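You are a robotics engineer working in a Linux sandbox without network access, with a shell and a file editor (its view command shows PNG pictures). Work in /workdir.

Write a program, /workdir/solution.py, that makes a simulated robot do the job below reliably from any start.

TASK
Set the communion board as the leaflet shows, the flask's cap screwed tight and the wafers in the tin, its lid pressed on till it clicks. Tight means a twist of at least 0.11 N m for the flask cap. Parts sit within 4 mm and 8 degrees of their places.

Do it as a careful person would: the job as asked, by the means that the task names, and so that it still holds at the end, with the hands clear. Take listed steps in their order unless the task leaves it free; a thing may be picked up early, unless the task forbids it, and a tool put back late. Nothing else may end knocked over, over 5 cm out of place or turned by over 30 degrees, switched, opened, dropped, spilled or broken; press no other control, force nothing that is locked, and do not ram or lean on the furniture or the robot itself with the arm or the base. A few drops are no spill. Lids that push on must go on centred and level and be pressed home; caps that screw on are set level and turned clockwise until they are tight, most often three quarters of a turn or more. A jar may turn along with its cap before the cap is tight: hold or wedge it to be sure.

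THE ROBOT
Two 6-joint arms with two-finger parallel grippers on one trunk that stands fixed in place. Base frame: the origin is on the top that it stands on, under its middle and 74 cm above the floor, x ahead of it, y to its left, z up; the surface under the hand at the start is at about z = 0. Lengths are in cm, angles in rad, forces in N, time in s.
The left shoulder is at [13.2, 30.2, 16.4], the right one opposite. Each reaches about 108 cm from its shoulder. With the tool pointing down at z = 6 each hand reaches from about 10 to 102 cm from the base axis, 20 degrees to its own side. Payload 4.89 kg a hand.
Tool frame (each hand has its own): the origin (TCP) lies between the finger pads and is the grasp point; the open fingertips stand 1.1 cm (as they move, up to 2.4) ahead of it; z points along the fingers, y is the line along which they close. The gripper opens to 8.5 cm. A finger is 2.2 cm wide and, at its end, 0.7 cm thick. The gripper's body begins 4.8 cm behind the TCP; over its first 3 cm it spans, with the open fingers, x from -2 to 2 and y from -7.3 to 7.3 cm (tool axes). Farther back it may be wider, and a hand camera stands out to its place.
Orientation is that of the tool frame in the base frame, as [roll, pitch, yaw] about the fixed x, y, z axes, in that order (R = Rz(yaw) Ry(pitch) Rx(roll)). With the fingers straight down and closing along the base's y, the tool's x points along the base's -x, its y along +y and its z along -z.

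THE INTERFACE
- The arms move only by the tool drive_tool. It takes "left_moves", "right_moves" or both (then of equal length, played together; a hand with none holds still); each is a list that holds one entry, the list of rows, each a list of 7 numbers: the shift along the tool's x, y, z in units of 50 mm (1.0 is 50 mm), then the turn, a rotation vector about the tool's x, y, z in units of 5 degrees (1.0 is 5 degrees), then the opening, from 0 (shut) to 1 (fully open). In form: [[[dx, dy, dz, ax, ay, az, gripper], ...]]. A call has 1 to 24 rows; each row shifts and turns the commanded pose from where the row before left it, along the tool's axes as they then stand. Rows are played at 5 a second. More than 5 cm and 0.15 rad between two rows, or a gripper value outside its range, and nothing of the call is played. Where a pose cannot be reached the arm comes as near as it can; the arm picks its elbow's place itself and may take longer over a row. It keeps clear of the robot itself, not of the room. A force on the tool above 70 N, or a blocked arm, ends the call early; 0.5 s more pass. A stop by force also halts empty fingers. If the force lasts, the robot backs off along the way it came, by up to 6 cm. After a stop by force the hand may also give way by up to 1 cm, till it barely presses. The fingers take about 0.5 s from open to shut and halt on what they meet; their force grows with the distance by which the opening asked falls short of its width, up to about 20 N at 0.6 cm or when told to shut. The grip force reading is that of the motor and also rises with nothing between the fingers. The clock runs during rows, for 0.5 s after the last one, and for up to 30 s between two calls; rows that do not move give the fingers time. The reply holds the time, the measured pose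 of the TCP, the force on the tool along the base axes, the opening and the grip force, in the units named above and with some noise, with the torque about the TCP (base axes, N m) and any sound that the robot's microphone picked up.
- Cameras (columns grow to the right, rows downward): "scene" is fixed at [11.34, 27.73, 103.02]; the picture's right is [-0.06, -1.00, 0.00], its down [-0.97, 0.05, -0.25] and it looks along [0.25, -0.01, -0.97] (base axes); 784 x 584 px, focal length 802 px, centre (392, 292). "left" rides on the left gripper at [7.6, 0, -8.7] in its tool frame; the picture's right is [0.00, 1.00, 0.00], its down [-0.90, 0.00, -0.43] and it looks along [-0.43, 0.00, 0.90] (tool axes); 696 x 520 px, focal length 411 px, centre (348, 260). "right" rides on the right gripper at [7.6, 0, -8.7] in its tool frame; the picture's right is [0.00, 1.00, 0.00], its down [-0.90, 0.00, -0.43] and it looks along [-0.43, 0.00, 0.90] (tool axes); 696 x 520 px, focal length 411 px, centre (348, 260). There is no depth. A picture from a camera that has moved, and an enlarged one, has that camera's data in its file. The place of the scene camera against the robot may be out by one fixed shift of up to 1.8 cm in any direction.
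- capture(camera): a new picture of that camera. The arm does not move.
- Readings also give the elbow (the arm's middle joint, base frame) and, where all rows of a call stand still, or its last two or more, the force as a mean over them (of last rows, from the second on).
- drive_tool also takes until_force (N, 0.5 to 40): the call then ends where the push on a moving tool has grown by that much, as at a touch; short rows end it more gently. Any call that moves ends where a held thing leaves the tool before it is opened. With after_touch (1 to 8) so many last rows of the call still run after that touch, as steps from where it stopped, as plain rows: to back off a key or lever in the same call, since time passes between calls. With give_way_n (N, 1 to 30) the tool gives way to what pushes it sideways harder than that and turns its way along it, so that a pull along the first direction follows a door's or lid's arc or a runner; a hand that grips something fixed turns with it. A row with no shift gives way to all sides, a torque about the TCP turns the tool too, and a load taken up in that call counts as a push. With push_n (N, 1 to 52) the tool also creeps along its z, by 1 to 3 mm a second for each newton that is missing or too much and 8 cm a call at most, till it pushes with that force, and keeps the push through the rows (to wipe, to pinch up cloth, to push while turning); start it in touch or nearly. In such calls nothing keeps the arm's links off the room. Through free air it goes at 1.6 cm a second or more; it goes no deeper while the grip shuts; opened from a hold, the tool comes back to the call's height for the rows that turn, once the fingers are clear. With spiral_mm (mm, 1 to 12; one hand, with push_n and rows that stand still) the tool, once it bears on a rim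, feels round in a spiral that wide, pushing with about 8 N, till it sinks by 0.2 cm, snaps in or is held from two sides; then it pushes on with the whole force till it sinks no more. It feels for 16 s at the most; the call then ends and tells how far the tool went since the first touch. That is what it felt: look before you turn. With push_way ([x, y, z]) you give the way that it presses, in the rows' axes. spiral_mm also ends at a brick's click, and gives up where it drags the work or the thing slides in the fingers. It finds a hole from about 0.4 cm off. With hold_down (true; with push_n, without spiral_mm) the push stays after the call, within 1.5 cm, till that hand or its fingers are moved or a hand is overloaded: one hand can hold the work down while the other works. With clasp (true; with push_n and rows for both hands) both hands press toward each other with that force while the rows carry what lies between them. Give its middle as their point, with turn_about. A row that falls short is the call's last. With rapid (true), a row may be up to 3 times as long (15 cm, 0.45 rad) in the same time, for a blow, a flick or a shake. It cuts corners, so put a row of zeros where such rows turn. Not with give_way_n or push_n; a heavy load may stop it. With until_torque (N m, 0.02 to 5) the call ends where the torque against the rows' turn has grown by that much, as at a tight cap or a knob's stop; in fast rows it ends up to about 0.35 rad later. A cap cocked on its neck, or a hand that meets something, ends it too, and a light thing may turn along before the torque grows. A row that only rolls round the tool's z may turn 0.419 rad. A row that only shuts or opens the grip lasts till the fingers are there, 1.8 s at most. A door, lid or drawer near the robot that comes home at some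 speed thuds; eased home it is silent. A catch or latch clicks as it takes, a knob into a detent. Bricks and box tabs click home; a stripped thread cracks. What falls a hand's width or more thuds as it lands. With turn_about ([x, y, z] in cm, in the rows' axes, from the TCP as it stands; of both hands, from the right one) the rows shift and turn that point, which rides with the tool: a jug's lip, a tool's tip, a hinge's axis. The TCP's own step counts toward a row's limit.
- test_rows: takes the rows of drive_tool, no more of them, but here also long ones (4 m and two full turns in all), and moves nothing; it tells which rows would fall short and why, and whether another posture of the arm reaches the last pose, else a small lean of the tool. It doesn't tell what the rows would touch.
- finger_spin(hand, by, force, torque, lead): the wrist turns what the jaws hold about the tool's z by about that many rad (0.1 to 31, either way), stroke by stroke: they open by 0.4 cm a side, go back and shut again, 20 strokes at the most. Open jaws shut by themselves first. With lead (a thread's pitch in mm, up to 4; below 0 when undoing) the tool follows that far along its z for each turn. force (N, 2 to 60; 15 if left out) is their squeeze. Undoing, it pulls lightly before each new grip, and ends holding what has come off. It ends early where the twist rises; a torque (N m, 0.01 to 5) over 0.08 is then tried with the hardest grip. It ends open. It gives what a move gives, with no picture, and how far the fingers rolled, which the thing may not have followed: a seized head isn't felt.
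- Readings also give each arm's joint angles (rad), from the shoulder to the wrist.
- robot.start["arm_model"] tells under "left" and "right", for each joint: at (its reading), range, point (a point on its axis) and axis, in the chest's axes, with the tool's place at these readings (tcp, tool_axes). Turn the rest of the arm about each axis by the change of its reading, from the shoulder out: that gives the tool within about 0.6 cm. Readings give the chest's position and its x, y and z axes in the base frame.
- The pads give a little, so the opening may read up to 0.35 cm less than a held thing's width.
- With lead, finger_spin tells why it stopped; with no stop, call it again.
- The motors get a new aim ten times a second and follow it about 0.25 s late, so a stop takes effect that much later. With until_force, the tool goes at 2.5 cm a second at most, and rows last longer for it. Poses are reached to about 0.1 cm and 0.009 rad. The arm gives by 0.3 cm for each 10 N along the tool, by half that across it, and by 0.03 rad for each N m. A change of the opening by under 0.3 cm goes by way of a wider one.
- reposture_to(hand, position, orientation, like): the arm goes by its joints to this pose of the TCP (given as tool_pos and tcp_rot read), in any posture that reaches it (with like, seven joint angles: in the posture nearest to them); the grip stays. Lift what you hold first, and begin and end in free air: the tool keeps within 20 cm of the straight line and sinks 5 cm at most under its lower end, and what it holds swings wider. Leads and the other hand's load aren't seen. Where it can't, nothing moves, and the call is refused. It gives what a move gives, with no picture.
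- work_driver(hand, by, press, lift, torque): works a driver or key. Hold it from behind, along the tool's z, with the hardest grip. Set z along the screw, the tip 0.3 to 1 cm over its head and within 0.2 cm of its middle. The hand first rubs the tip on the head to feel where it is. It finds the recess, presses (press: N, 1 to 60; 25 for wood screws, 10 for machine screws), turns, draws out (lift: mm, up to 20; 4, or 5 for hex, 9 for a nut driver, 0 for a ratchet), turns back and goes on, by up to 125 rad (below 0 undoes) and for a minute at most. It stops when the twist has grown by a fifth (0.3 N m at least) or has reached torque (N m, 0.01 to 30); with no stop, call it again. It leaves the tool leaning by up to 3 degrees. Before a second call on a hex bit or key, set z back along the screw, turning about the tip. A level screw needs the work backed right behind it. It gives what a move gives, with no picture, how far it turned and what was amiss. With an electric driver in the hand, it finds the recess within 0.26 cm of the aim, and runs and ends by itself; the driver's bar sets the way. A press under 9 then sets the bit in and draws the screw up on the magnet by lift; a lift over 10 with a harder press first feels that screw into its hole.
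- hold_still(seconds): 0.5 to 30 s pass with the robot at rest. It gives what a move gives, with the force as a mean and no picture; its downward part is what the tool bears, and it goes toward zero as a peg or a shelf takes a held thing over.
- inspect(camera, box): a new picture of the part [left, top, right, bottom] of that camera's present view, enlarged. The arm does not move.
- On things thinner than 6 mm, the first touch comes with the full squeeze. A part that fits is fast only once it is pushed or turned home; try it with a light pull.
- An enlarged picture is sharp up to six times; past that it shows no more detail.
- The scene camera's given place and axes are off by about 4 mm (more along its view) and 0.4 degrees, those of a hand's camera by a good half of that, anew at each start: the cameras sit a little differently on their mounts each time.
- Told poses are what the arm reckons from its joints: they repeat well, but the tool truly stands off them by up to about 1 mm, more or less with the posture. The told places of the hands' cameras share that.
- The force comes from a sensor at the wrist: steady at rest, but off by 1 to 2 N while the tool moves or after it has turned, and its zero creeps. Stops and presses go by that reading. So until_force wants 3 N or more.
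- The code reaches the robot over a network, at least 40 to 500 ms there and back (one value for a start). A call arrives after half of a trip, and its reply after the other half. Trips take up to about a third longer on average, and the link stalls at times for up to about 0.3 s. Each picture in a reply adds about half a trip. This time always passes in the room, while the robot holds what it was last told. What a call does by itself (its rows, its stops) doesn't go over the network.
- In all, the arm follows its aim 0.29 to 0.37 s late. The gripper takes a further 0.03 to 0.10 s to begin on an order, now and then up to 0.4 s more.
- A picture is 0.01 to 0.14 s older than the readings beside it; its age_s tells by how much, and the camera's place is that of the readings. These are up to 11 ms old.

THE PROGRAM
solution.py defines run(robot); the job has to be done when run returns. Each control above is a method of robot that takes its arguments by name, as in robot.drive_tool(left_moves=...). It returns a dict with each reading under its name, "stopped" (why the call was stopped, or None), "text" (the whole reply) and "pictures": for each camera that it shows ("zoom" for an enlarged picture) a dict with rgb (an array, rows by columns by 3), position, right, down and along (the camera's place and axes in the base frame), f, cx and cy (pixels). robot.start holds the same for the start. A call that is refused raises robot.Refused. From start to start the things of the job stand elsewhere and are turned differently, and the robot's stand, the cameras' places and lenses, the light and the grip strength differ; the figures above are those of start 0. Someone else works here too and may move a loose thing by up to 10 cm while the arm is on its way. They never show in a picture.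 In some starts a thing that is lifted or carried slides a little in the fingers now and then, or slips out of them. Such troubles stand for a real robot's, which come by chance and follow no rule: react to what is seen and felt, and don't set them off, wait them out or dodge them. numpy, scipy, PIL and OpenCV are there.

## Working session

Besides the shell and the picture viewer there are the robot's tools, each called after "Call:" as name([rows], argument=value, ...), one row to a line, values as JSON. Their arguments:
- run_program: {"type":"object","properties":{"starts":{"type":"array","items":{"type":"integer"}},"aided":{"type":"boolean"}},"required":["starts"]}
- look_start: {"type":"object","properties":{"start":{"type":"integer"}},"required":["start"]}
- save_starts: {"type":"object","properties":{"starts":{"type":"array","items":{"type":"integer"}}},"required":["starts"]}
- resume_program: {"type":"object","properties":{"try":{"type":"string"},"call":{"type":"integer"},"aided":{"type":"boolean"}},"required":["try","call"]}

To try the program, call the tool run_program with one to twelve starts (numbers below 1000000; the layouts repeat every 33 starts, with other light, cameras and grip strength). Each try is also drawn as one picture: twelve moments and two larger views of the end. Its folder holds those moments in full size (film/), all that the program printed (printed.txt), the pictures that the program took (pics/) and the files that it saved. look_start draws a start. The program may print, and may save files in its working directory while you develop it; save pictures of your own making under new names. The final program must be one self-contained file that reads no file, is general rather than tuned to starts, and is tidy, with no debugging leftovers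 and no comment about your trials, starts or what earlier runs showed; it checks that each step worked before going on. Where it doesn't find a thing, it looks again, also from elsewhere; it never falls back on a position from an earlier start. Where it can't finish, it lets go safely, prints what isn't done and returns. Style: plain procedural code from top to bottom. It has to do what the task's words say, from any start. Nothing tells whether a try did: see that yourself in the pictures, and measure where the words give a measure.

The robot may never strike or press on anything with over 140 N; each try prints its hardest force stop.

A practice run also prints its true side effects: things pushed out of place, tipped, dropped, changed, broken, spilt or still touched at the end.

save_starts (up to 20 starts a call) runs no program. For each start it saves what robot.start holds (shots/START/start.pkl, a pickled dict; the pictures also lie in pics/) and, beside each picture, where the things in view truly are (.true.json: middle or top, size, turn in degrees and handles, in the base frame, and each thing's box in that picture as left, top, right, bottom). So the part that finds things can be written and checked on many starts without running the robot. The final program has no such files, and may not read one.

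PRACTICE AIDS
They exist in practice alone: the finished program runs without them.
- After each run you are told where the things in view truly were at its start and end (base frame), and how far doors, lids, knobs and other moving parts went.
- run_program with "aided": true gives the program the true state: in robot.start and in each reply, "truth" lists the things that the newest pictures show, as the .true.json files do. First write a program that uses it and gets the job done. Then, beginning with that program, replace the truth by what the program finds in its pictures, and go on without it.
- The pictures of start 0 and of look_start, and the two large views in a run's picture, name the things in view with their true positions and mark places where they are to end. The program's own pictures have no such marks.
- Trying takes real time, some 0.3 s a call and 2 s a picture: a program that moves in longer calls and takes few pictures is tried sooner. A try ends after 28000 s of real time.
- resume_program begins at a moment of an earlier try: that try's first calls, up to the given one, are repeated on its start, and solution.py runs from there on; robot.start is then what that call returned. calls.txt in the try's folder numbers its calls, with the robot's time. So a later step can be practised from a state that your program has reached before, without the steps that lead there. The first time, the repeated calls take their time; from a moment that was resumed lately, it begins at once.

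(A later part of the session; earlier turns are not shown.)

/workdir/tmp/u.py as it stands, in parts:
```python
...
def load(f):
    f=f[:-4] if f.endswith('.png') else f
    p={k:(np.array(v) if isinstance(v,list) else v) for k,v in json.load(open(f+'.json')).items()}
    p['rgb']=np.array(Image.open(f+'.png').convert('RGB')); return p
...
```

View /workdir/runs/019_start4/film.png

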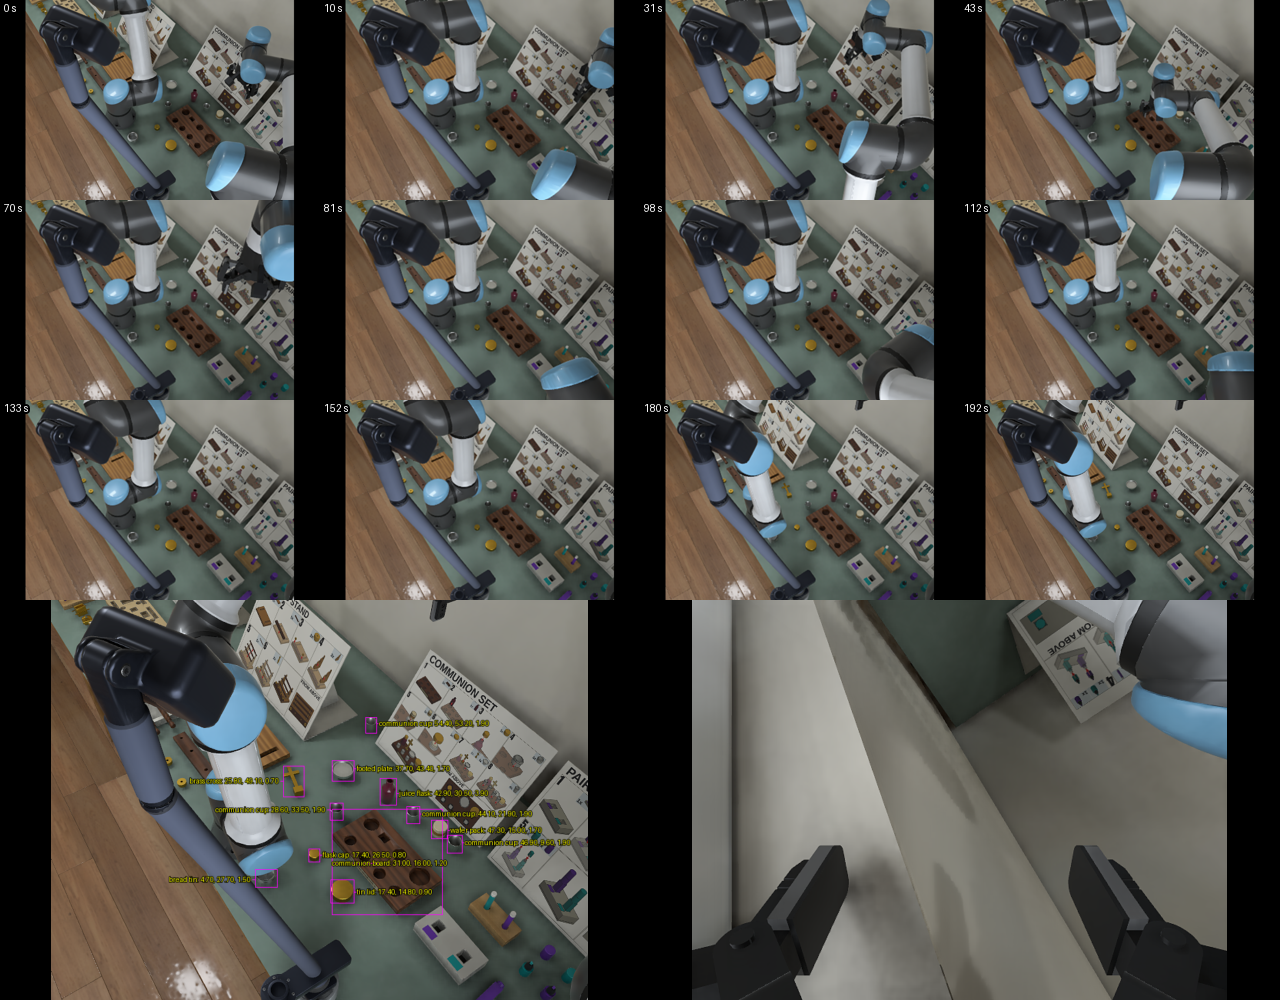

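```bash
cd /workdir
grep -v "cand \|== do\|refused\|plan " runs/019_start4/log.txt | cut -c1-150 | awk -F'[] []' '$3>150' | uniq | head -12; python3 - <<'EOF'
import pickle,numpy as np
P=pickle.load(open('runs/019_start3/data.pkl','rb')); last=None
for p in P:
    T={t['name']:t for t in p['truth'] or []}
    if 'juice flask' in T:
        c=T['juice flask']['centre']
        if c!=last: print(p['call'],c,p['cell']['reading']['left_joint angles'][0],[t['kind'] for t in p['cell']['things']].count('flask'))
        last=c; 
    print(p['call'],end=' ') if p['call']<200 else 0
EOF
grep -v "cand " runs/019_start3/log.txt | awk -F'[] []' '$2>140 && $2<185' | cut -c1-150
```

```text
[144 151] !! SETBACK not found: cup
[259 171] == check_board
[264 171] !! SETBACK no hand can look at [31. 16.]
[264 171] == check_board
[269 171] !! SETBACK no hand can look at [31. 16.]
[269 171] == check_board
[274 171] !! SETBACK no hand can look at [31. 16.]
5 [17.8, 40.6, 3.9] -1.73 0
5 8 11 14 17 20 23 26 30 34 43 52 61 70 79 88 97 106 115 124 133 142 151 160 166 [17.8, 46.0, 1.8] -2.704 1
166 173 177 185 188 196 199 [142 310] stock 0.4s 2 views cup[ 4.36 24.21  0.   -0.04 -0.  ] missing []
[142 310] plan 2.8s flask[17.72 40.6   0.   -0.02 -0.  ] right cost 5.5 pick [17.85 40.6   4.69  3.12 -0.26] park -0.10 
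[142 310]   route left [37.5  25.38 64.   -0.1   0.  ] None 0.0s
[151 331]   see flask [-0.04  0.    0.   -0.  ] 0.58/2.2 
[151 331]   see cup [-0.19 -0.12 -0.   -0.  ] 0.19/1.5 NO
[151 331] !! SETBACK the cup is not where it was
[151 331] == do_step ('tin', (8.8, 3.0), 0.8, 2.4)
[151 331]   route left [27.74 70.22 64.    1.3   0.  ] None 0.0s
[160 350] stock 0.4s 2 views cup[ 4.35 24.21  0.   -0.03  0.  ] missing []
[160 350] plan 0.6s tin[26.89 35.93  0.   -0.    0.  ] right cost 2.7 pick [26.89 35.93  3.38  1.04  0.  ] park 2.70 
[166 360]   see lid [-0.1  -0.05 -0.   -0.  ] 0.69/0.7 
[166 360]   see tin [-0.06 -0.02  0.   -0.  ] 0.77/2.2 
[166 360]   see wafers [-0.07 -0.01 -0.    0.  ] 0.78/2.2 
[166 360]   see cup [-0.   -0.05 -0.    0.01] 0.16/0.7 NO
[166 360]   see flask [ 0.73  0.16  0.   -0.  ] 0.09/1.3 NO
[168 362]     r {'until_force': 6} [26.86, 35.89, 3.37] F [-0.3, -0.6, -0.5] Tz 0.01 g 6.73   
[173 369]   hold G tin [-0.05  0.05  0.    0.    0.  ] 0.71 gap 5.07
[177 374]   hold C tin [0.   0.05 0.15 0.   0.  ] 0.68 gap 5.07
[177 374]   see board [-0.02 -0.01 -0.01  0.  ] 0.73/0.5 
[180 378]   landing [20.25 24.06  4.67  1.71 -0.  ]
[181 378]     r {'until_force': 4} [20.23, 24.09, 5.63] F [0.9, -0.2, 0.8] Tz -0.01 g 5.07 touch  
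```

```bash
cd /workdir && cat src/1_head.py src/2_arm.py
```

```text
"""Set the communion board in the leaflet's order: flask, cap, tin, wafers, lid, cross, plate, cups.

Lengths are in cm and angles in rad.  A pose is [x, y, z, yaw, tilt]: the frame is turned by yaw
about the vertical and then leans by tilt about its own y axis, so that y stays level.  A part's
frame sits under its foot with z along its axis.  A hand's frame sits at the TCP with z pointing
back up the fingers and y along the line on which they close.  All that is known about the work
cell is kept in one dict, `cell`.
"""
from contextlib import suppress
from functools import lru_cache
from itertools import product

import cv2
import numpy as np
from scipy import ndimage
from scipy.spatial.transform import Rotation

# ---------------------------------------------------------------- the robot

SIDE = {"left": 1, "right": -1}
OTHER = {"left": "right", "right": "left"}
UP = np.array([0.0, 0.0, 1.0])
TOOL_TO_HAND = np.diag([-1.0, 1.0, -1.0])
UPPER_ARM, FOREARM, WRIST_OFFSET, WRIST_LINK, TOOL_LENGTH = 42.5, 39.2, 13.4, 10.0, 24.2
WIDE_OPEN = 8.5
ROLL_LIMIT = 2.95
SELF_MARGIN = 3.0
WORK_AREA = (np.array([-10.0, -22.0]), np.array([72.0, 80.0]))
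CLUTTER_TOP = 28
# The trunk as capsules: one end, other end, radius.
TRUNK = [((0, 0, 0), (0, 0, 12), 3.5), ((-8, 0, 16), (3, 0, 16), 1.5), ((0, 0, 17), (-16, 0, 70), 1.5),
         ((-18, 0, 72), (-10, 0, 76), 8.0)]

# Hand poses from which the camera looks the table over; then further ones, with the hand and the other arm's heading.
OVERVIEW = [(50, 0, 32, 1.57, 0), (30, -4, 32, 1.57, 0), (16, 8, 32, 1.57, 0), (28, 20, 32, 1.57, 0),
            (30, 33, 31, 2.0, -0.15), (40, 30, 31, 3.14, 0), (48, 26, 31, 1.57, -0.15)]
LOOKOUTS = [("right", (28, 26, 31, 1.9, 0), 2.6), ("right", (30, 35, 31, 2.3, -0.15), 2.6),
            ("right", (16, 18, 31, 1.57, 0), 2.6), ("left", (36, 52, 32, 0, 0), 0), ("left", (54, 50, 32, 0, 0), 0),
            ("left", (36, 46, 32, -2.2, 0), 0), ("left", (38, 34, 32, -2.6, 0), 0), ("left", (30, 58, 32, -1.6, 0), 0),
            ("right", (28, 26, 31, 1.9, 0), -0.6), ("right", (30, 35, 31, 2.3, -0.15), -0.6),
            ("right", (22, 14, 31, 3.14, 0), 2.6), ("right", (36, -8, 32, -1.57, 0), 2.6)]

# ---------------------------------------------------------------- the kit

BOARD_TOP, RECESS_FLOOR, CHAMFER = 2.4, 0.8, 0.12
# Round recesses in the board's frame: u, v, radius at the top.  The cross has a square one: u, v, half sizes.
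CUP_PLACES = [(-8.4, -4.2), (-2.8, -4.2), (2.8, -4.2), (8.4, -4.2)]
ROUND_RECESSES = [(-9.2, 3.0, 1.97), (1.6, 3.0, 1.77), (8.8, 3.0, 2.47)] + [(u, v, 1.52) for u, v in CUP_PLACES]
SQUARE_RECESS = (-4.2, 3.0, 1.36, 1.05)

# cones: bottom, top, radius at each.  boxes: bottom, top, half sizes.  rings: lines on the surface, radius and height.
KIT = {
    "board": {"colour": "wood", "match": 0.5, "boxes": [(0, BOARD_TOP, 12.5, 6.75)]},
    "flask": {"colour": "red", "match": 0.3,
              "cones": [(0, 5.1, 1.78, 1.78), (5.1, 6.6, 1.78, 0.95), (6.6, 7.8, 0.95, 0.95)], "rings": [(0.6, 7.8)]},
    "cap": {"colour": "gold", "match": 0.6, "cones": [(0, 1.6, 1.35, 1.29)]},
    "tin": {"colour": "silver", "match": 0.45,
            "cones": [(0, 2.05, 2.27, 2.27), (2.05, 2.45, 2.55, 2.55), (2.45, 3.0, 2.3, 2.3)], "rings": [(2.0, 3.0)]},
    "wafers": {"colour": "cream", "match": 0.4, "cones": [(0, 3.3, 1.7, 1.7)]},
    "lid": {"colour": "gold", "match": 0.5, "cones": [(0, 1.8, 2.62, 2.54)]},
    "plate": {"colour": "silver", "match": 0.55,
              "cones": [(0, 2.4, 1.6, 1.6), (2.4, 3.3, 2.9, 2.9)], "rings": [(2.7, 3.3)]},
    "cross": {"colour": "gold", "match": 0.4,
              "boxes": [(0, 2.0, 1.2, 0.9), (7.2, 8.2, 2.2, 0.3), (2.0, 10.5, 0.5, 0.3)]},
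    "cup": {"colour": "silver", "match": 0.33, "cones": [(0, 3.8, 1.2, 1.6)], "rings": [(1.5, 3.8)]},
}
# How each part is gripped: its width there, the height of the contact, and how far behind the fingertips that may lie.
GRIP = {"flask": (3.55, 4.2, 1.8), "cap": (2.69, 1.4, 1.1), "tin": (5.11, 2.3, 1.2), "wafers": (3.36, 3.1, 1.3),
        "lid": (5.23, 1.6, 1.3), "plate": (5.8, 3.1, 1.3), "cross": (0.6, 7.7, 1.9), "cup": (3.17, 3.75, 1.5)}
GRIP_ROOM, RELEASE_ROOM, LONGEST_FALL, HOVER = 1.6, 0.9, 0.5, 1.0
# How unlikely it is that a held part has moved along the pads, across them or down, or has swung: as it is gripped,
# after it has been carried, after it has bumped on a rim, and when it no longer looks as it did.
GRIPPED, CARRIED, BUMPED, UPSET = (0.05, 0.3, 5, 5), (1.5, 0.6, 0.08, 1.5), (0.1, 0.6, 1, 0.4), (0.15, 1.5, 0.05, 0.15)
DETOUR, TRIES = 6.0, 7
# The leaflet's steps: the part, its place on the board, the height of its foot there and of the rim it goes past.
STEPS = [("flask", (-9.2, 3.0), RECESS_FLOOR, BOARD_TOP), ("cap", (-9.2, 3.0), 7.4, 8.6),
         ("tin", (8.8, 3.0), RECESS_FLOOR, BOARD_TOP), ("wafers", (8.8, 3.0), 1.25, 3.8), ("lid", (8.8, 3.0), 3.3, 3.8),
         ("plate", (1.6, 3.0), RECESS_FLOOR, BOARD_TOP), ("cross", (-4.2, 3.0), RECESS_FLOOR, BOARD_TOP),
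         *[("cup", place, RECESS_FLOOR, BOARD_TOP) for place in CUP_PLACES]]
COVERS = ("cap", "lid")
THREAD_LENGTH, THREAD_PITCH, TIGHT = 0.6, 0.25, 0.18
# The tilts at which each part can come to rest after a fall.
FALLEN = {"flask": [1.571], "cap": [1.571, np.pi], "tin": [1.45, np.pi], "wafers": [1.571], "lid": [1.571, np.pi],
          "plate": [1.075, np.pi], "cross": [1.64], "cup": [1.466, np.pi]}

# Each colour is a stretch in (log red/green, log blue/green), taken against the table top's, and a width.
COLOURS = {
    "table": ((-0.06, 0.09), (0.035, -0.06), 0.04),
    "silver": ((0.03, 0.16), (0.13, 0.0), 0.06),
    "cream": ((0.16, -0.08), (0.21, -0.17), 0.045),
    "wood": ((0.33, 0.02), (0.6, -0.32), 0.1),
    "red": ((0.28, 0.07), (1.3, 0.45), 0.13),
    "gold": ((0.12, -0.3), (0.5, -1.8), 0.15),
}


class Setback(Exception):
    """A step did not work out; it may be tried again."""


# ---------------------------------------------------------------- geometry

def wrap(angle):
    return (angle + np.pi) % (2 * np.pi) - np.pi


def axes_of(pose):
    """The rotation matrix of a pose, or of each of many."""
    pose = np.asarray(pose, float)
    c, s, ct, st = np.cos(pose[..., 3]), np.sin(pose[..., 3]), np.cos(pose[..., 4]), np.sin(pose[..., 4])
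    columns = [[c * ct, s * ct, -st], [-s, c, 0 * c], [c * st, s * st, ct]]
    return np.stack([np.stack(column, -1) for column in columns], -1)


def placed(pose, points):
    """Points of a frame in base coordinates, for one pose or for many."""
    pose = np.asarray(pose, float)
    return np.asarray(points, float) @ np.swapaxes(axes_of(pose), -1, -2) + pose[..., None, :3]


def raised(pose, by):
    return np.asarray(pose, float) + [0, 0, by, 0, 0]


def beads(start, end, radius, count):
    """A capsule as a row of balls [x, y, z, radius]."""
    centres = np.linspace(*np.broadcast_arrays(start, end), count, axis=-2)
    return np.concatenate([centres, np.full(centres.shape[:-1] + (1,), radius)], -1)


def ball_gap(one, two):
    """The least distance between two sets of balls."""
    apart = np.linalg.norm(one[..., :, None, :3] - two[..., None, :, :3], axis=-1)
    return (apart - one[..., :, None, 3] - two[..., None, :, 3]).min(axis=(-1, -2))


# ---------------------------------------------------------------- model of the arms

def tip_ahead(gap):
    """How far the fingertips stand ahead of the TCP; they swing forward as they close."""
    return 2.45 - 5.715 * (1 - np.sqrt(1 - (gap / 11.43 - 0.087) ** 2))


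def hand_balls(gap):
    """The gripper and its camera as balls in the hand's frame."""
    tip, half = -tip_ahead(gap), gap / 2
    links = [(0.75, half + 0.32, tip + along, 0.4) for along in (0.37, 1.3, 2.3, 3.3)]
    links += [(0.0, half + 0.32, tip + 0.37, 0.4), (0.5, half + 0.7, tip + 2.3, 0.7),
              (0.7, half + 1.3, tip + 4.0, 0.8), (0.7, half + 2.4, tip + 5.2, 0.8),
              (0.7, 4.0 + 0.3 * gap, 5.0 + 0.2 * gap, 0.9), (0.7, 5.5 + 0.1 * gap, 7.3 + 0.2 * gap, 0.9),
              (1.2, half + 1.0, tip + 4.9, 0.8), (1.2, half / 2 + 1.3, tip + 7.2, 0.8)]
    fingers = [(a * x, b * y, z, r) for x, y, z, r in links for a in (-1, 1) for b in (-1, 1)]
    body = [(0, -1.5, 6.8, 2.0), (0, 1.5, 6.8, 2.0), (0, 0, 10.8, 4.0), (0, 0, 14.0, 4.0),
            (-8.0, 0, 9.7, 2.1), (-5.0, 0, 10.6, 1.4)]
    return np.array(fingers + body)


def carried(poses, balls):
    """Balls of a frame in base coordinates, for each pose."""
    centres = placed(poses, balls[:, :3])
    return np.concatenate([centres, np.broadcast_to(balls[:, 3:], centres.shape[:-1] + (1,))], -1)


def posture(cell, hand, poses):
    """Solve the arm, elbow up, for many poses: its main angles and its links as balls."""
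    side, base = SIDE[hand], cell["base"][hand]
    axes = axes_of(poses)
    back = axes[:, :, 2]
    wrist = poses[:, :3] + TOOL_LENGTH * back
    span = np.hypot(*(wrist - base)[:, :2].T)
    heading = np.arctan2(wrist[:, 1] - base[1], wrist[:, 0] - base[0])
    heading = wrap(heading + side * np.arcsin(WRIST_OFFSET / np.maximum(span, WRIST_OFFSET)))
    ahead = np.stack([np.cos(heading), np.sin(heading), 0 * heading], -1)
    aside = side * np.cross(ahead, UP)
    link = side * np.cross(back, aside)
    bend = np.linalg.norm(link, axis=1)
    link /= np.maximum(bend, 1e-6)[:, None]
    knuckle = wrist - WRIST_LINK * link
    out, high = ((knuckle - base) * ahead).sum(1), knuckle[:, 2] - base[2]
    fold = np.arccos(np.clip((out ** 2 + high ** 2 - UPPER_ARM ** 2 - FOREARM ** 2) / (2 * UPPER_ARM * FOREARM), -1, 1))
    lift = np.arctan2(out, high) - np.arctan2(FOREARM * np.sin(fold), UPPER_ARM + FOREARM * np.cos(fold))
    roll = np.arctan2((np.cross(link, axes[:, :, 0]) * back).sum(1), (link * axes[:, :, 0]).sum(1))
    elbow = base + UPPER_ARM * (np.sin(lift)[:, None] * ahead + np.cos(lift)[:, None] * UP)
    foot = base + 0 * ahead
    return {
        "ok": (span > WRIST_OFFSET + 4) & (fold > 0.3) & (fold < 2.76) & (bend > 0.35) & (abs(roll) < ROLL_LIMIT),
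        "heading": heading, "roll": roll,
        "column": np.concatenate([beads(foot - 15 * UP, foot - 11 * UP, 7.0, 2),
                                  beads(foot - 7 * UP, foot + 2 * UP, 6.0, 3)], 1),
        "shoulder": beads(base + 3.8 * aside, base + 15.8 * aside, 6.0, 5),
        "upper": np.concatenate([beads(base + 13.8 * aside, elbow + 13.8 * aside, 5.0, 9),
                                 beads(elbow + 2.7 * aside, elbow + 14.7 * aside, 5.5, 3)], 1),
        "fore": beads(elbow + 0.7 * aside, knuckle - 12.7 * aside, 3.8, 9),
        "wrist": np.concatenate([beads(knuckle - 14.7 * aside, knuckle - 4 * aside, 4.0, 4),
                                 beads(knuckle - link, wrist + link, 4.0, 4),
                                 beads(wrist + 2 * back, wrist - 7 * back, 4.0, 3)], 1),
    }


def links_of(arm, *names):
    return np.concatenate([arm[name] for name in names], 1)


def unwound(cell, hand, poses):
    """The same poses, each yaw taken on the turn that lies within the wrist's travel."""
    poses = np.array(poses, float, ndmin=2)
    arm = posture(cell, hand, poses)
    middle = arm["heading"] + arm["roll"]
    poses[:, 3] = middle + wrap(poses[:, 3] - middle)
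    return poses


def self_clearance(cell, hand, poses, gap, other_pose):
    """For each pose, how far the arm keeps from the rest of the robot; negative if out of reach."""
    arm = posture(cell, hand, poses)
    gripper = carried(poses, hand_balls(gap))
    other = posture(cell, OTHER[hand], other_pose[None])
    fixed = np.concatenate([links_of(other, "column", "shoulder", "upper", "fore", "wrist")[0],
                            carried(other_pose, np.array([[0, 0, 3, 6.0], [-2, 0, 10, 8.0]])),
                            *[beads(a, b, r, int(np.linalg.norm(np.subtract(a, b)) / 4) + 2) for a, b, r in TRUNK]])
    outer = np.concatenate([arm["wrist"], gripper], 1)
    room = np.minimum.reduce([ball_gap(outer, links_of(arm, "column", "shoulder", "upper")),
                              ball_gap(gripper, arm["fore"]),
                              ball_gap(np.concatenate([outer, links_of(arm, "upper", "fore")], 1), fixed)])
    return np.where(arm["ok"], room, -9.0)


def park_pose(cell, hand, heading):
    """The hand held high above everything, the arm facing this way."""
    pose = [*cell["base"][hand][:2], 0, heading, 0]
    return np.array([*placed(pose, [[33, -SIDE[hand] * WRIST_OFFSET, 64]])[0], heading, 0])


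# ---------------------------------------------------------------- driving the arms

def hand_frame(cell, hand):
    reading = cell["reading"]
    axes = Rotation.from_euler("xyz", reading[hand + "_tcp_rot"]).as_matrix() @ TOOL_TO_HAND
    return np.array(reading[hand + "_tool_pos"], float), axes


def hand_pose(cell, hand):
    position, axes = hand_frame(cell, hand)
    yaw, tilt = np.arctan2(-axes[0, 1], axes[1, 1]), np.arctan2(-axes[2, 0], axes[2, 2])
    joints = cell["reading"][hand + "_joint angles"]
    middle = SIDE[hand] * (joints[-1] - joints[0])
    return np.array([*position, middle + wrap(yaw - middle), tilt])


def heading_of(cell, hand):
    return -SIDE[hand] * cell["reading"][hand + "_joint angles"][0]


def finger_gap(cell, hand):
    return cell["reading"][hand + "_finger_gap"]


def steps_to(start, goal, step=4.0, turn=0.135):
    """Evenly spaced poses from start (left out) to goal."""
    change = np.asarray(goal, float) - start
    count = int(np.ceil(max(np.linalg.norm(change[:3]) / step, np.linalg.norm(change[3:]) / turn, 1)))
    return list(np.linspace(start, goal, count + 1)[1:])


def rows_through(cell, hand, poses):
    """Rows that take the hand from where it is measured to be through these poses."""
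    position, axes = hand_frame(cell, hand)
    axes, rows = axes @ TOOL_TO_HAND, []
    for pose in poses:
        goal = axes_of(pose) @ TOOL_TO_HAND
        shift, turn = axes.T @ (pose[:3] - position), Rotation.from_matrix(axes.T @ goal).as_rotvec(degrees=True)
        rows.append([*shift / 5, *turn / 5])
        position, axes = pose[:3], goal
    return rows


def moves_for(cell, hand, rows):
    opening = min(1.0, cell["gap"][hand] / WIDE_OPEN)
    return {hand + "_moves": [[[float(value) for value in (*row, opening)] for row in rows]]}


def play(cell, hand, rows=(), rest=0, **options):
    """Play rows and then some that stand still.  Returns why the motion was stopped, or None."""
    rows = list(rows) + [[0] * 6] * rest
    for first in range(0, len(rows), 24):
        try:
            reply = cell["robot"].drive_tool(**moves_for(cell, hand, rows[first:first + 24]), **options)
        except cell["robot"].Refused as refusal:
            raise Setback(f"a move was refused ({refusal})") from None
        cell["reading"] = reply
        cell["heard"] += str(reply.get("heard") or "")
        if reply["stopped"]:
            return reply["stopped"]
        if "out of reach" in reply["text"]:
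            raise Setback(f"the {hand} arm fell short of a pose")
    return None


def move(cell, hand, goal, step=4.0, rest=1, **options):
    """Go straight to a pose."""
    return play(cell, hand, rows_through(cell, hand, steps_to(hand_pose(cell, hand), goal, step)), rest, **options)


def move_exactly(cell, hand, goal):
    """Go straight to a pose nearby and take out what the joints' slack leaves over."""
    for _ in range(3):
        position, axes = hand_frame(cell, hand)
        if np.linalg.norm(position - goal[:3]) < 0.035 and np.abs(axes - axes_of(goal)).max() < 0.004:
            return
        if move(cell, hand, goal, step=2.0):
            raise Setback("a short move was stopped")


def set_gap(cell, hand, gap):
    cell["gap"][hand] = min(gap, WIDE_OPEN)
    play(cell, hand, rest=3)


def robot_agrees(cell, hand, poses):
    """Ask the robot whether it can go through these poses."""
    picks = np.unique(np.linspace(len(poses) - 1, 0, 24).round().astype(int))
    rows = rows_through(cell, hand, [poses[index] for index in picks])
    try:
        return "fall short" not in cell["robot"].test_rows(**moves_for(cell, hand, rows))["text"]
    except cell["robot"].Refused:
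        return False
```

```bash
cd /workdir && cat src/5_plan.py
```

```text
# ---------------------------------------------------------------- what is in the way

def carve(cell, view):
    """What lies between a camera and bare table top is empty: lower the map of unknown clutter accordingly."""
    bare = cv2.erode(cv2.medianBlur(view["table"], 7), np.ones((3, 3))) * (view["range"] > 900)
    for z in range(0, CLUTTER_TOP, 2):
        empty = sample(bare, project(view, ground_grid(*WORK_AREA, 1.0, z))) > 0
        cell["clutter"][empty] = np.minimum(cell["clutter"][empty], z)


def chart_clutter(cell):
    """Strike the known things from the clutter map and work out the distance to the rest.

    Only the leaflets stand over 10 cm high, and they lean away from the robot: clutter is taken to
    rise no faster than they do from its near edge, and not to fall again behind.
    """
    ground = ground_grid(*WORK_AREA, 1.0, 0)
    for thing in cell["things"]:
        for z in (1.0, 2.8):
            cell["clutter"][distance_to(thing["kind"], thing["pose"], ground + z * UP) < 1.6] = 0
    for base in cell["base"].values():
        cell["clutter"][np.linalg.norm(ground[..., :2] - base[:2], axis=-1) < 10] = 0
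    heights, depth, highest = ndimage.grey_opening(cell["clutter"], 2), 0, 0
    for row in heights:
        depth, highest = (depth + 1) * (row > 0), np.maximum(highest, row) * (row > 0)
        row[:] = np.minimum(highest, np.maximum(10, 1.4 * depth + 2))
    solid = np.arange(CLUTTER_TOP + 10) < heights[..., None]
    cell["leeway"] = ndimage.distance_transform_edt(~solid) - ndimage.distance_transform_edt(solid)


def clutter_gap(cell, balls):
    index = np.moveaxis(balls[..., :3] - [*WORK_AREA[0], 0], -1, 0)
    return (ndimage.map_coordinates(cell["leeway"], index, order=1, mode="nearest") - balls[..., 3]).min(-1)


def thing_gaps(things, balls):
    """For each thing and each set of balls, their least distance, counted up to 5 cm."""
    gaps = np.full((len(things) + 1, *balls.shape[:-1]), 5.0)
    for gap, thing in zip(gaps, things):
        kind, pose = thing["kind"], thing["pose"]
        apart = np.linalg.norm(balls[..., :3] - middle_of(kind, pose), axis=-1) - balls[..., 3]
        near = apart < 1.2 * radius_of(kind) + height_of(kind) / 2 + 5
        gap[near] = np.minimum(distance_to(kind, pose, balls[near][:, :3]) - balls[near][:, 3], 5)
    return gaps.min(-1)


def others_than(cell, thing):
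    return [other for other in cell["things"] if other is not thing]


def part_balls(kind):
    points = edges_of(kind)[:, :3]
    points = points[::len(points) // 60 | 1]
    return np.column_stack([points, np.zeros(len(points))])


def moving_balls(cell, hand, poses, gap):
    arm = posture(cell, hand, poses)
    return np.concatenate([carried(poses, hand_balls(gap)), links_of(arm, "fore", "wrist")], 1)


def swing_range(cell, hand):
    """The headings between which an arm can swing without its low shoulder sweeping over something tall."""
    now, limits = heading_of(cell, hand), []
    for end in (-3.1, max(now, 0.9) if hand == "left" and "cross" in missing_kinds(cell) else 3.1):
        headings = np.linspace(now, end, 60)
        arm = posture(cell, hand, np.array([park_pose(cell, hand, heading) for heading in headings]))
        gaps = thing_gaps(cell["things"], arm["shoulder"]).min(0)
        limits.append(headings[np.cumprod(gaps > min(0.6, gaps[0] - 0.01)).sum() - 1] + 0.01 * np.sign(end))
    return limits


def within_swing(cell, hand, poses, limits):
    heading = posture(cell, hand, poses)["heading"]
    return (limits[0] <= heading) & (heading <= limits[1])


# ---------------------------------------------------------------- getting about

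def routes(cell, hand, start, goal):
    """Ways from start to goal, the shorter first, each as a rise, a crossing and a descent."""
    base, options = cell["base"][hand][:2], []
    polar = [[np.hypot(*(pose[:2] - base)), np.arctan2(*(pose[:2] - base)[::-1])] for pose in (start, goal)]
    lowest = min(max(start[2], goal[2]), 24)
    heights = [(start[2], goal[2])] + [(lowest + lift,) * 2 for lift in (0, 1.5, 3, 5, 7, 10, 14, 19, 25)]
    heights += [(max(start[2], level), max(goal[2], level)) for level in (16, 24, 32)]
    for first, last in set(heights):
        ends = raised(start, first - start[2]), raised(goal, last - goal[2])
        for bulge in (None, 0, -8, 8, -18, 18):
            fine = np.linspace(*ends, 200)
            if bulge is not None:
                away, angle = np.linspace(*polar, 200).T
                away += bulge * np.sin(np.linspace(0, np.pi, 200))
                fine[:, :2] = base + away[:, None] * np.column_stack([np.cos(angle), np.sin(angle)])
            change = np.diff(fine, axis=0)
            rows = np.maximum(np.linalg.norm(change[:, :3], axis=1) / 3.5, np.linalg.norm(change[:, 3:], axis=1) / 0.11)
            marks = np.linspace(0, rows.sum(), int(rows.sum()) + 2)[1:-1]
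            crossing = [*fine[1:][np.searchsorted(rows.cumsum(), marks)], ends[1]]
            length = np.linalg.norm(change[:, :3], axis=1).sum() + abs(first - start[2]) + abs(last - goal[2])
            options.append((length, steps_to(start, ends[0], 3), crossing, steps_to(ends[1], goal, 3)))
    return [option[1:] for option in sorted(options, key=lambda option: option[0])]


def find_route(cell, hand, goal):
    """Poses that lead to the goal with room to spare, or None."""
    start, other, gap = hand_pose(cell, hand), hand_pose(cell, OTHER[hand]), max(finger_gap(cell, hand), cell["gap"][hand])
    goal, load, limits = unwound(cell, hand, goal)[0], cell["load"].get(hand), swing_range(cell, hand)
    if self_clearance(cell, hand, goal[None], gap, other)[0] < SELF_MARGIN - 0.5:
        return None
    needed = min(SELF_MARGIN, self_clearance(cell, hand, np.array([start, goal]), gap, other).min() - 0.2)
    options = routes(cell, hand, start, goal)
    for margin, doubt in ((1.8, 1.8), (0.6, 0.3), (0.6, -2.0)):
        for rise, crossing, descent in options:
            poses = np.array([start, *rise, *crossing, *descent])
            if not (posture(cell, hand, poses[2:])["ok"] & within_swing(cell, hand, poses[2:], limits)).all():
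                continue
            balls = moving_balls(cell, hand, poses, gap)
            if load:
                balls = np.concatenate([balls, carried(part_at(poses, load["hold"]), part_balls(load["kind"]))], 1)
            known = np.minimum(thing_gaps(cell["things"], balls).min(0), (balls[..., 2] - balls[..., 3]).min(1))
            unknown = clutter_gap(cell, balls)
            aloft = slice(len(rise), -len(descent))
            if (known[aloft].min() < margin or known.min() < min(known[0], known[-1], 0.6) - 0.3
                    or unknown[aloft].min() < doubt or unknown.min() < min(unknown[0], unknown[-1], doubt) - 0.5
                    or self_clearance(cell, hand, poses[2:], gap, other).min() < needed):
                continue
            if robot_agrees(cell, hand, poses[1:]):
                return [*rise, rise[-1], *crossing, crossing[-1], *descent]
            needed += 0.3
    return None


def travel(cell, hand, goal):
    route = find_route(cell, hand, goal)
    if route is None:
        raise Setback(f"the {hand} hand has no clear way to {np.round(goal[:3])}")
    stopped = play(cell, hand, rows_through(cell, hand, route), rest=1)
    if stopped:
        raise Setback(f"the {hand} hand was stopped on its way")


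def parking_places(cell, hand):
    """Where an idle arm may wait, clear of the trunk, each place with the trouble of getting there, easiest first."""
    now, (low, high) = heading_of(cell, hand), swing_range(cell, hand)
    headings = SIDE[hand] * np.arange(-0.8, 3, 0.35)
    prices = sorted((0.5 + 0.1 * abs(heading - now), heading) for heading in headings if low < heading < high)
    prices.insert(0, (0.0, np.clip(now, headings.min(), headings.max())))
    return [(price, park_pose(cell, hand, heading)) for price, heading in prices]


def crowding(cell, hand, poses, gap, things):
    """For each pose, a cost that grows as the hand comes near things; infinite where it would touch or can't reach."""
    balls, arm = moving_balls(cell, hand, poses, gap), posture(cell, hand, poses)
    gaps, unknown = thing_gaps(things, balls), clutter_gap(cell, balls)
    cost = 4 * np.exp(-np.maximum(gaps, 0) / 0.5).sum(0) + 3 * np.exp(-unknown / 1.2) + 3 * (abs(arm["roll"]) > 2.75)
    cost += 0.12 * abs(arm["roll"] - posture(cell, hand, hand_pose(cell, hand)[None])["roll"])
    usable = arm["ok"] & within_swing(cell, hand, poses, swing_range(cell, hand)) & (gaps.min(0) > 0.1)
    return np.where(usable & ((balls[..., 2] - 1.2 * balls[..., 3]).min(1) > 0.1) & (unknown > -2), cost, np.inf)


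def choose(cell, hand, stations, limit=np.inf):
    """Take one pose at each station, and a waiting place for the other arm that leaves room for them all.

    A station is (poses, their costs, finger gap, how far above them the hand must also get).
    Returns (cost, waiting place, the index of the pose at each station), or None if nothing is cheaper than the limit.
    """
    best = None
    for price, park in parking_places(cell, OTHER[hand]):
        if price + sum(station[1].min() for station in stations) >= limit:
            break
        chosen = []
        for poses, costs, gap, lift in stations:
            order = np.argsort(costs)[:np.isfinite(costs).sum()]
            room = np.minimum(*(self_clearance(cell, hand, raised(poses[order], up), gap, park) for up in (0, lift)))
            totals = np.where(room > SELF_MARGIN, costs[order] + 3 * np.exp(SELF_MARGIN - room), np.inf)
            chosen.append(order[totals.argmin()])
            price += totals.min()
        if price < limit:
            best, limit = (price, park, chosen), price
    return best


def go_to(cell, hand, goal, park):
    """Send the other arm to its waiting place, making way for it if need be, and this hand to its goal."""
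    other = OTHER[hand]
    if np.linalg.norm(hand_pose(cell, other)[:3] - park[:3]) > 2:
        headings = np.linspace(parking_places(cell, other)[0][1][3], park[3], 6)
        sweep = np.array([park_pose(cell, other, heading) for heading in headings])
        for _, place in parking_places(cell, hand):
            if self_clearance(cell, other, sweep, WIDE_OPEN, place).min() > SELF_MARGIN:
                if find_route(cell, other, park):
                    break
                with suppress(Setback):
                    travel(cell, hand, place)
        travel(cell, other, park)
    cell["worker"] = hand
    travel(cell, hand, goal)


def go_to_best(cell, hand, poses, costs=0.0, lift=0.0):
    """Bring the hand above the best of these poses, and return that pose's index."""
    gap = max(finger_gap(cell, hand), cell["gap"][hand])
    costs = costs + crowding(cell, hand, raised(poses, lift), gap, cell["things"])
    choice = choose(cell, hand, [(poses, costs, gap, lift)])
    if choice is None:
        raise Setback(f"the {hand} hand cannot get to {np.round(poses[0, :3])}")
    _, park, (index,) = choice
    go_to(cell, hand, raised(poses[index], lift), park)
    return index


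# ---------------------------------------------------------------- choosing grips

def turns_of(kind, pose):
    """All the poses that leave a part standing or lying just as it is in this one, keeping the tilt."""
    if abs(np.sin(pose[4])) > 0.01:
        return pose[None]
    return pose + np.outer(np.arange(0, 2 * np.pi, np.pi / 12 if is_round(kind) else np.pi), [0, 0, 0, 1, 0])


def hold_for(kind, lean, ends):
    """The part's pose in the hand, leaning this much, gripped as deeply as both ends of its trip allow; or None.

    Each end is (the part's tilt there, how far above its lowest point the fingertips must stay).
    """
    width, height, bite = GRIP[kind]
    for tilt, clear in ends:
        above = resting(kind, 0, 0, tilt=tilt)[2] + height * np.cos(tilt) - clear
        bite = min(bite, (above - 1.1 * abs(np.sin(tilt - lean))) / max(np.cos(tilt - lean), 0.1))
    if bite < 0.45:
        return None
    return np.array([-height * np.sin(lean), 0, bite - tip_ahead(width) - height * np.cos(lean), 0, lean])


def fingertip_height(poses, gap):
    return poses[..., 2] - tip_ahead(gap) * np.cos(poses[..., 4]) - 1.1 * abs(np.sin(poses[..., 4]))


def landing_poses(kind, hold, goal):
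    """The hand's poses for each of the goal's: the part is down, or all but down with the fingertips at the rim."""
    poses = hand_for(goal["poses"], hold)
    poses[:, 2] += np.maximum(goal["ledge"] + 0.2 - fingertip_height(poses, GRIP[kind][0]), 0)
    return poses


def landing_costs(cell, hand, kind, poses, goal):
    """Crowding, and a little for having the camera on the side away from the board."""
    camera = placed(poses, [[-7.6, 0, 8.7]])[:, 0, :2]
    outside = np.linalg.norm(camera - cell["board"]["pose"][:2], axis=1)
    return (crowding(cell, hand, poses, GRIP[kind][0] + RELEASE_ROOM, cell["things"]) + goal["costs"]
            + 0.04 * (outside - outside.min()))


def look_lift(kind, pose, hand_poses):
    """How far above its gripping pose the hand stops for a last look."""
    return top_of(kind, pose) + 2.2 - fingertip_height(hand_poses, GRIP[kind][0]).min()


def plan_trip(cell, thing, goal, limit=np.inf):
    """The cheapest way to grip a part and land it at the goal, or None."""
    kind, pose, best = thing["kind"], thing["pose"], None
    width, landing = GRIP[kind][0], goal["poses"][0, 4]
    stances = [turns_of(kind, pose)]
    if len(stances[0]) == 1:
        stances.append((pose * [1, 1, 1, 1, -1] + [0, 0, 0, np.pi, 0])[None])
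    clear = max(0.3, goal["ledge"] - goal["poses"][0, 2] + 0.2 - LONGEST_FALL)
    for step in (0, 1, -1, 2, -2, 3, -3, 4, 5, 6):
        for hand, stance in product(sorted(SIDE, key=lambda hand: hand != cell["worker"]), stances):
            lean = wrap(stance[0, 4] - step * np.pi / 12)
            tilts = wrap(np.array([stance[0, 4], landing]) - lean)
            price = (np.where(tilts > 0, 2, -3) * tilts).sum() + 1.5 * (hand != cell["worker"]) + (hand not in cell["mount"])
            hold = hold_for(kind, lean, [(stance[0, 4], 0.3), (landing, clear)])
            if price >= limit or hold is None or not goal["tilts"][0] <= tilts[1] <= goal["tilts"][1]:
                continue
            picks, puts = hand_for(stance, hold), landing_poses(kind, hold, goal)
            picks[:, 4], puts[:, 4] = tilts
            stations = [(picks, crowding(cell, hand, picks, width + GRIP_ROOM, others_than(cell, thing)),
                         width + GRIP_ROOM, look_lift(kind, pose, picks)),
                        (puts, landing_costs(cell, hand, kind, puts, goal), width + RELEASE_ROOM, goal["lift"] + 4)]
            choice = choose(cell, hand, stations, limit - price)
            if choice:
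                limit = price + choice[0]
                best = {"cost": limit, "hand": hand, "park": choice[1], "pick": picks[choice[2][0]], "hold": hold, "goal": goal}
    return best
```

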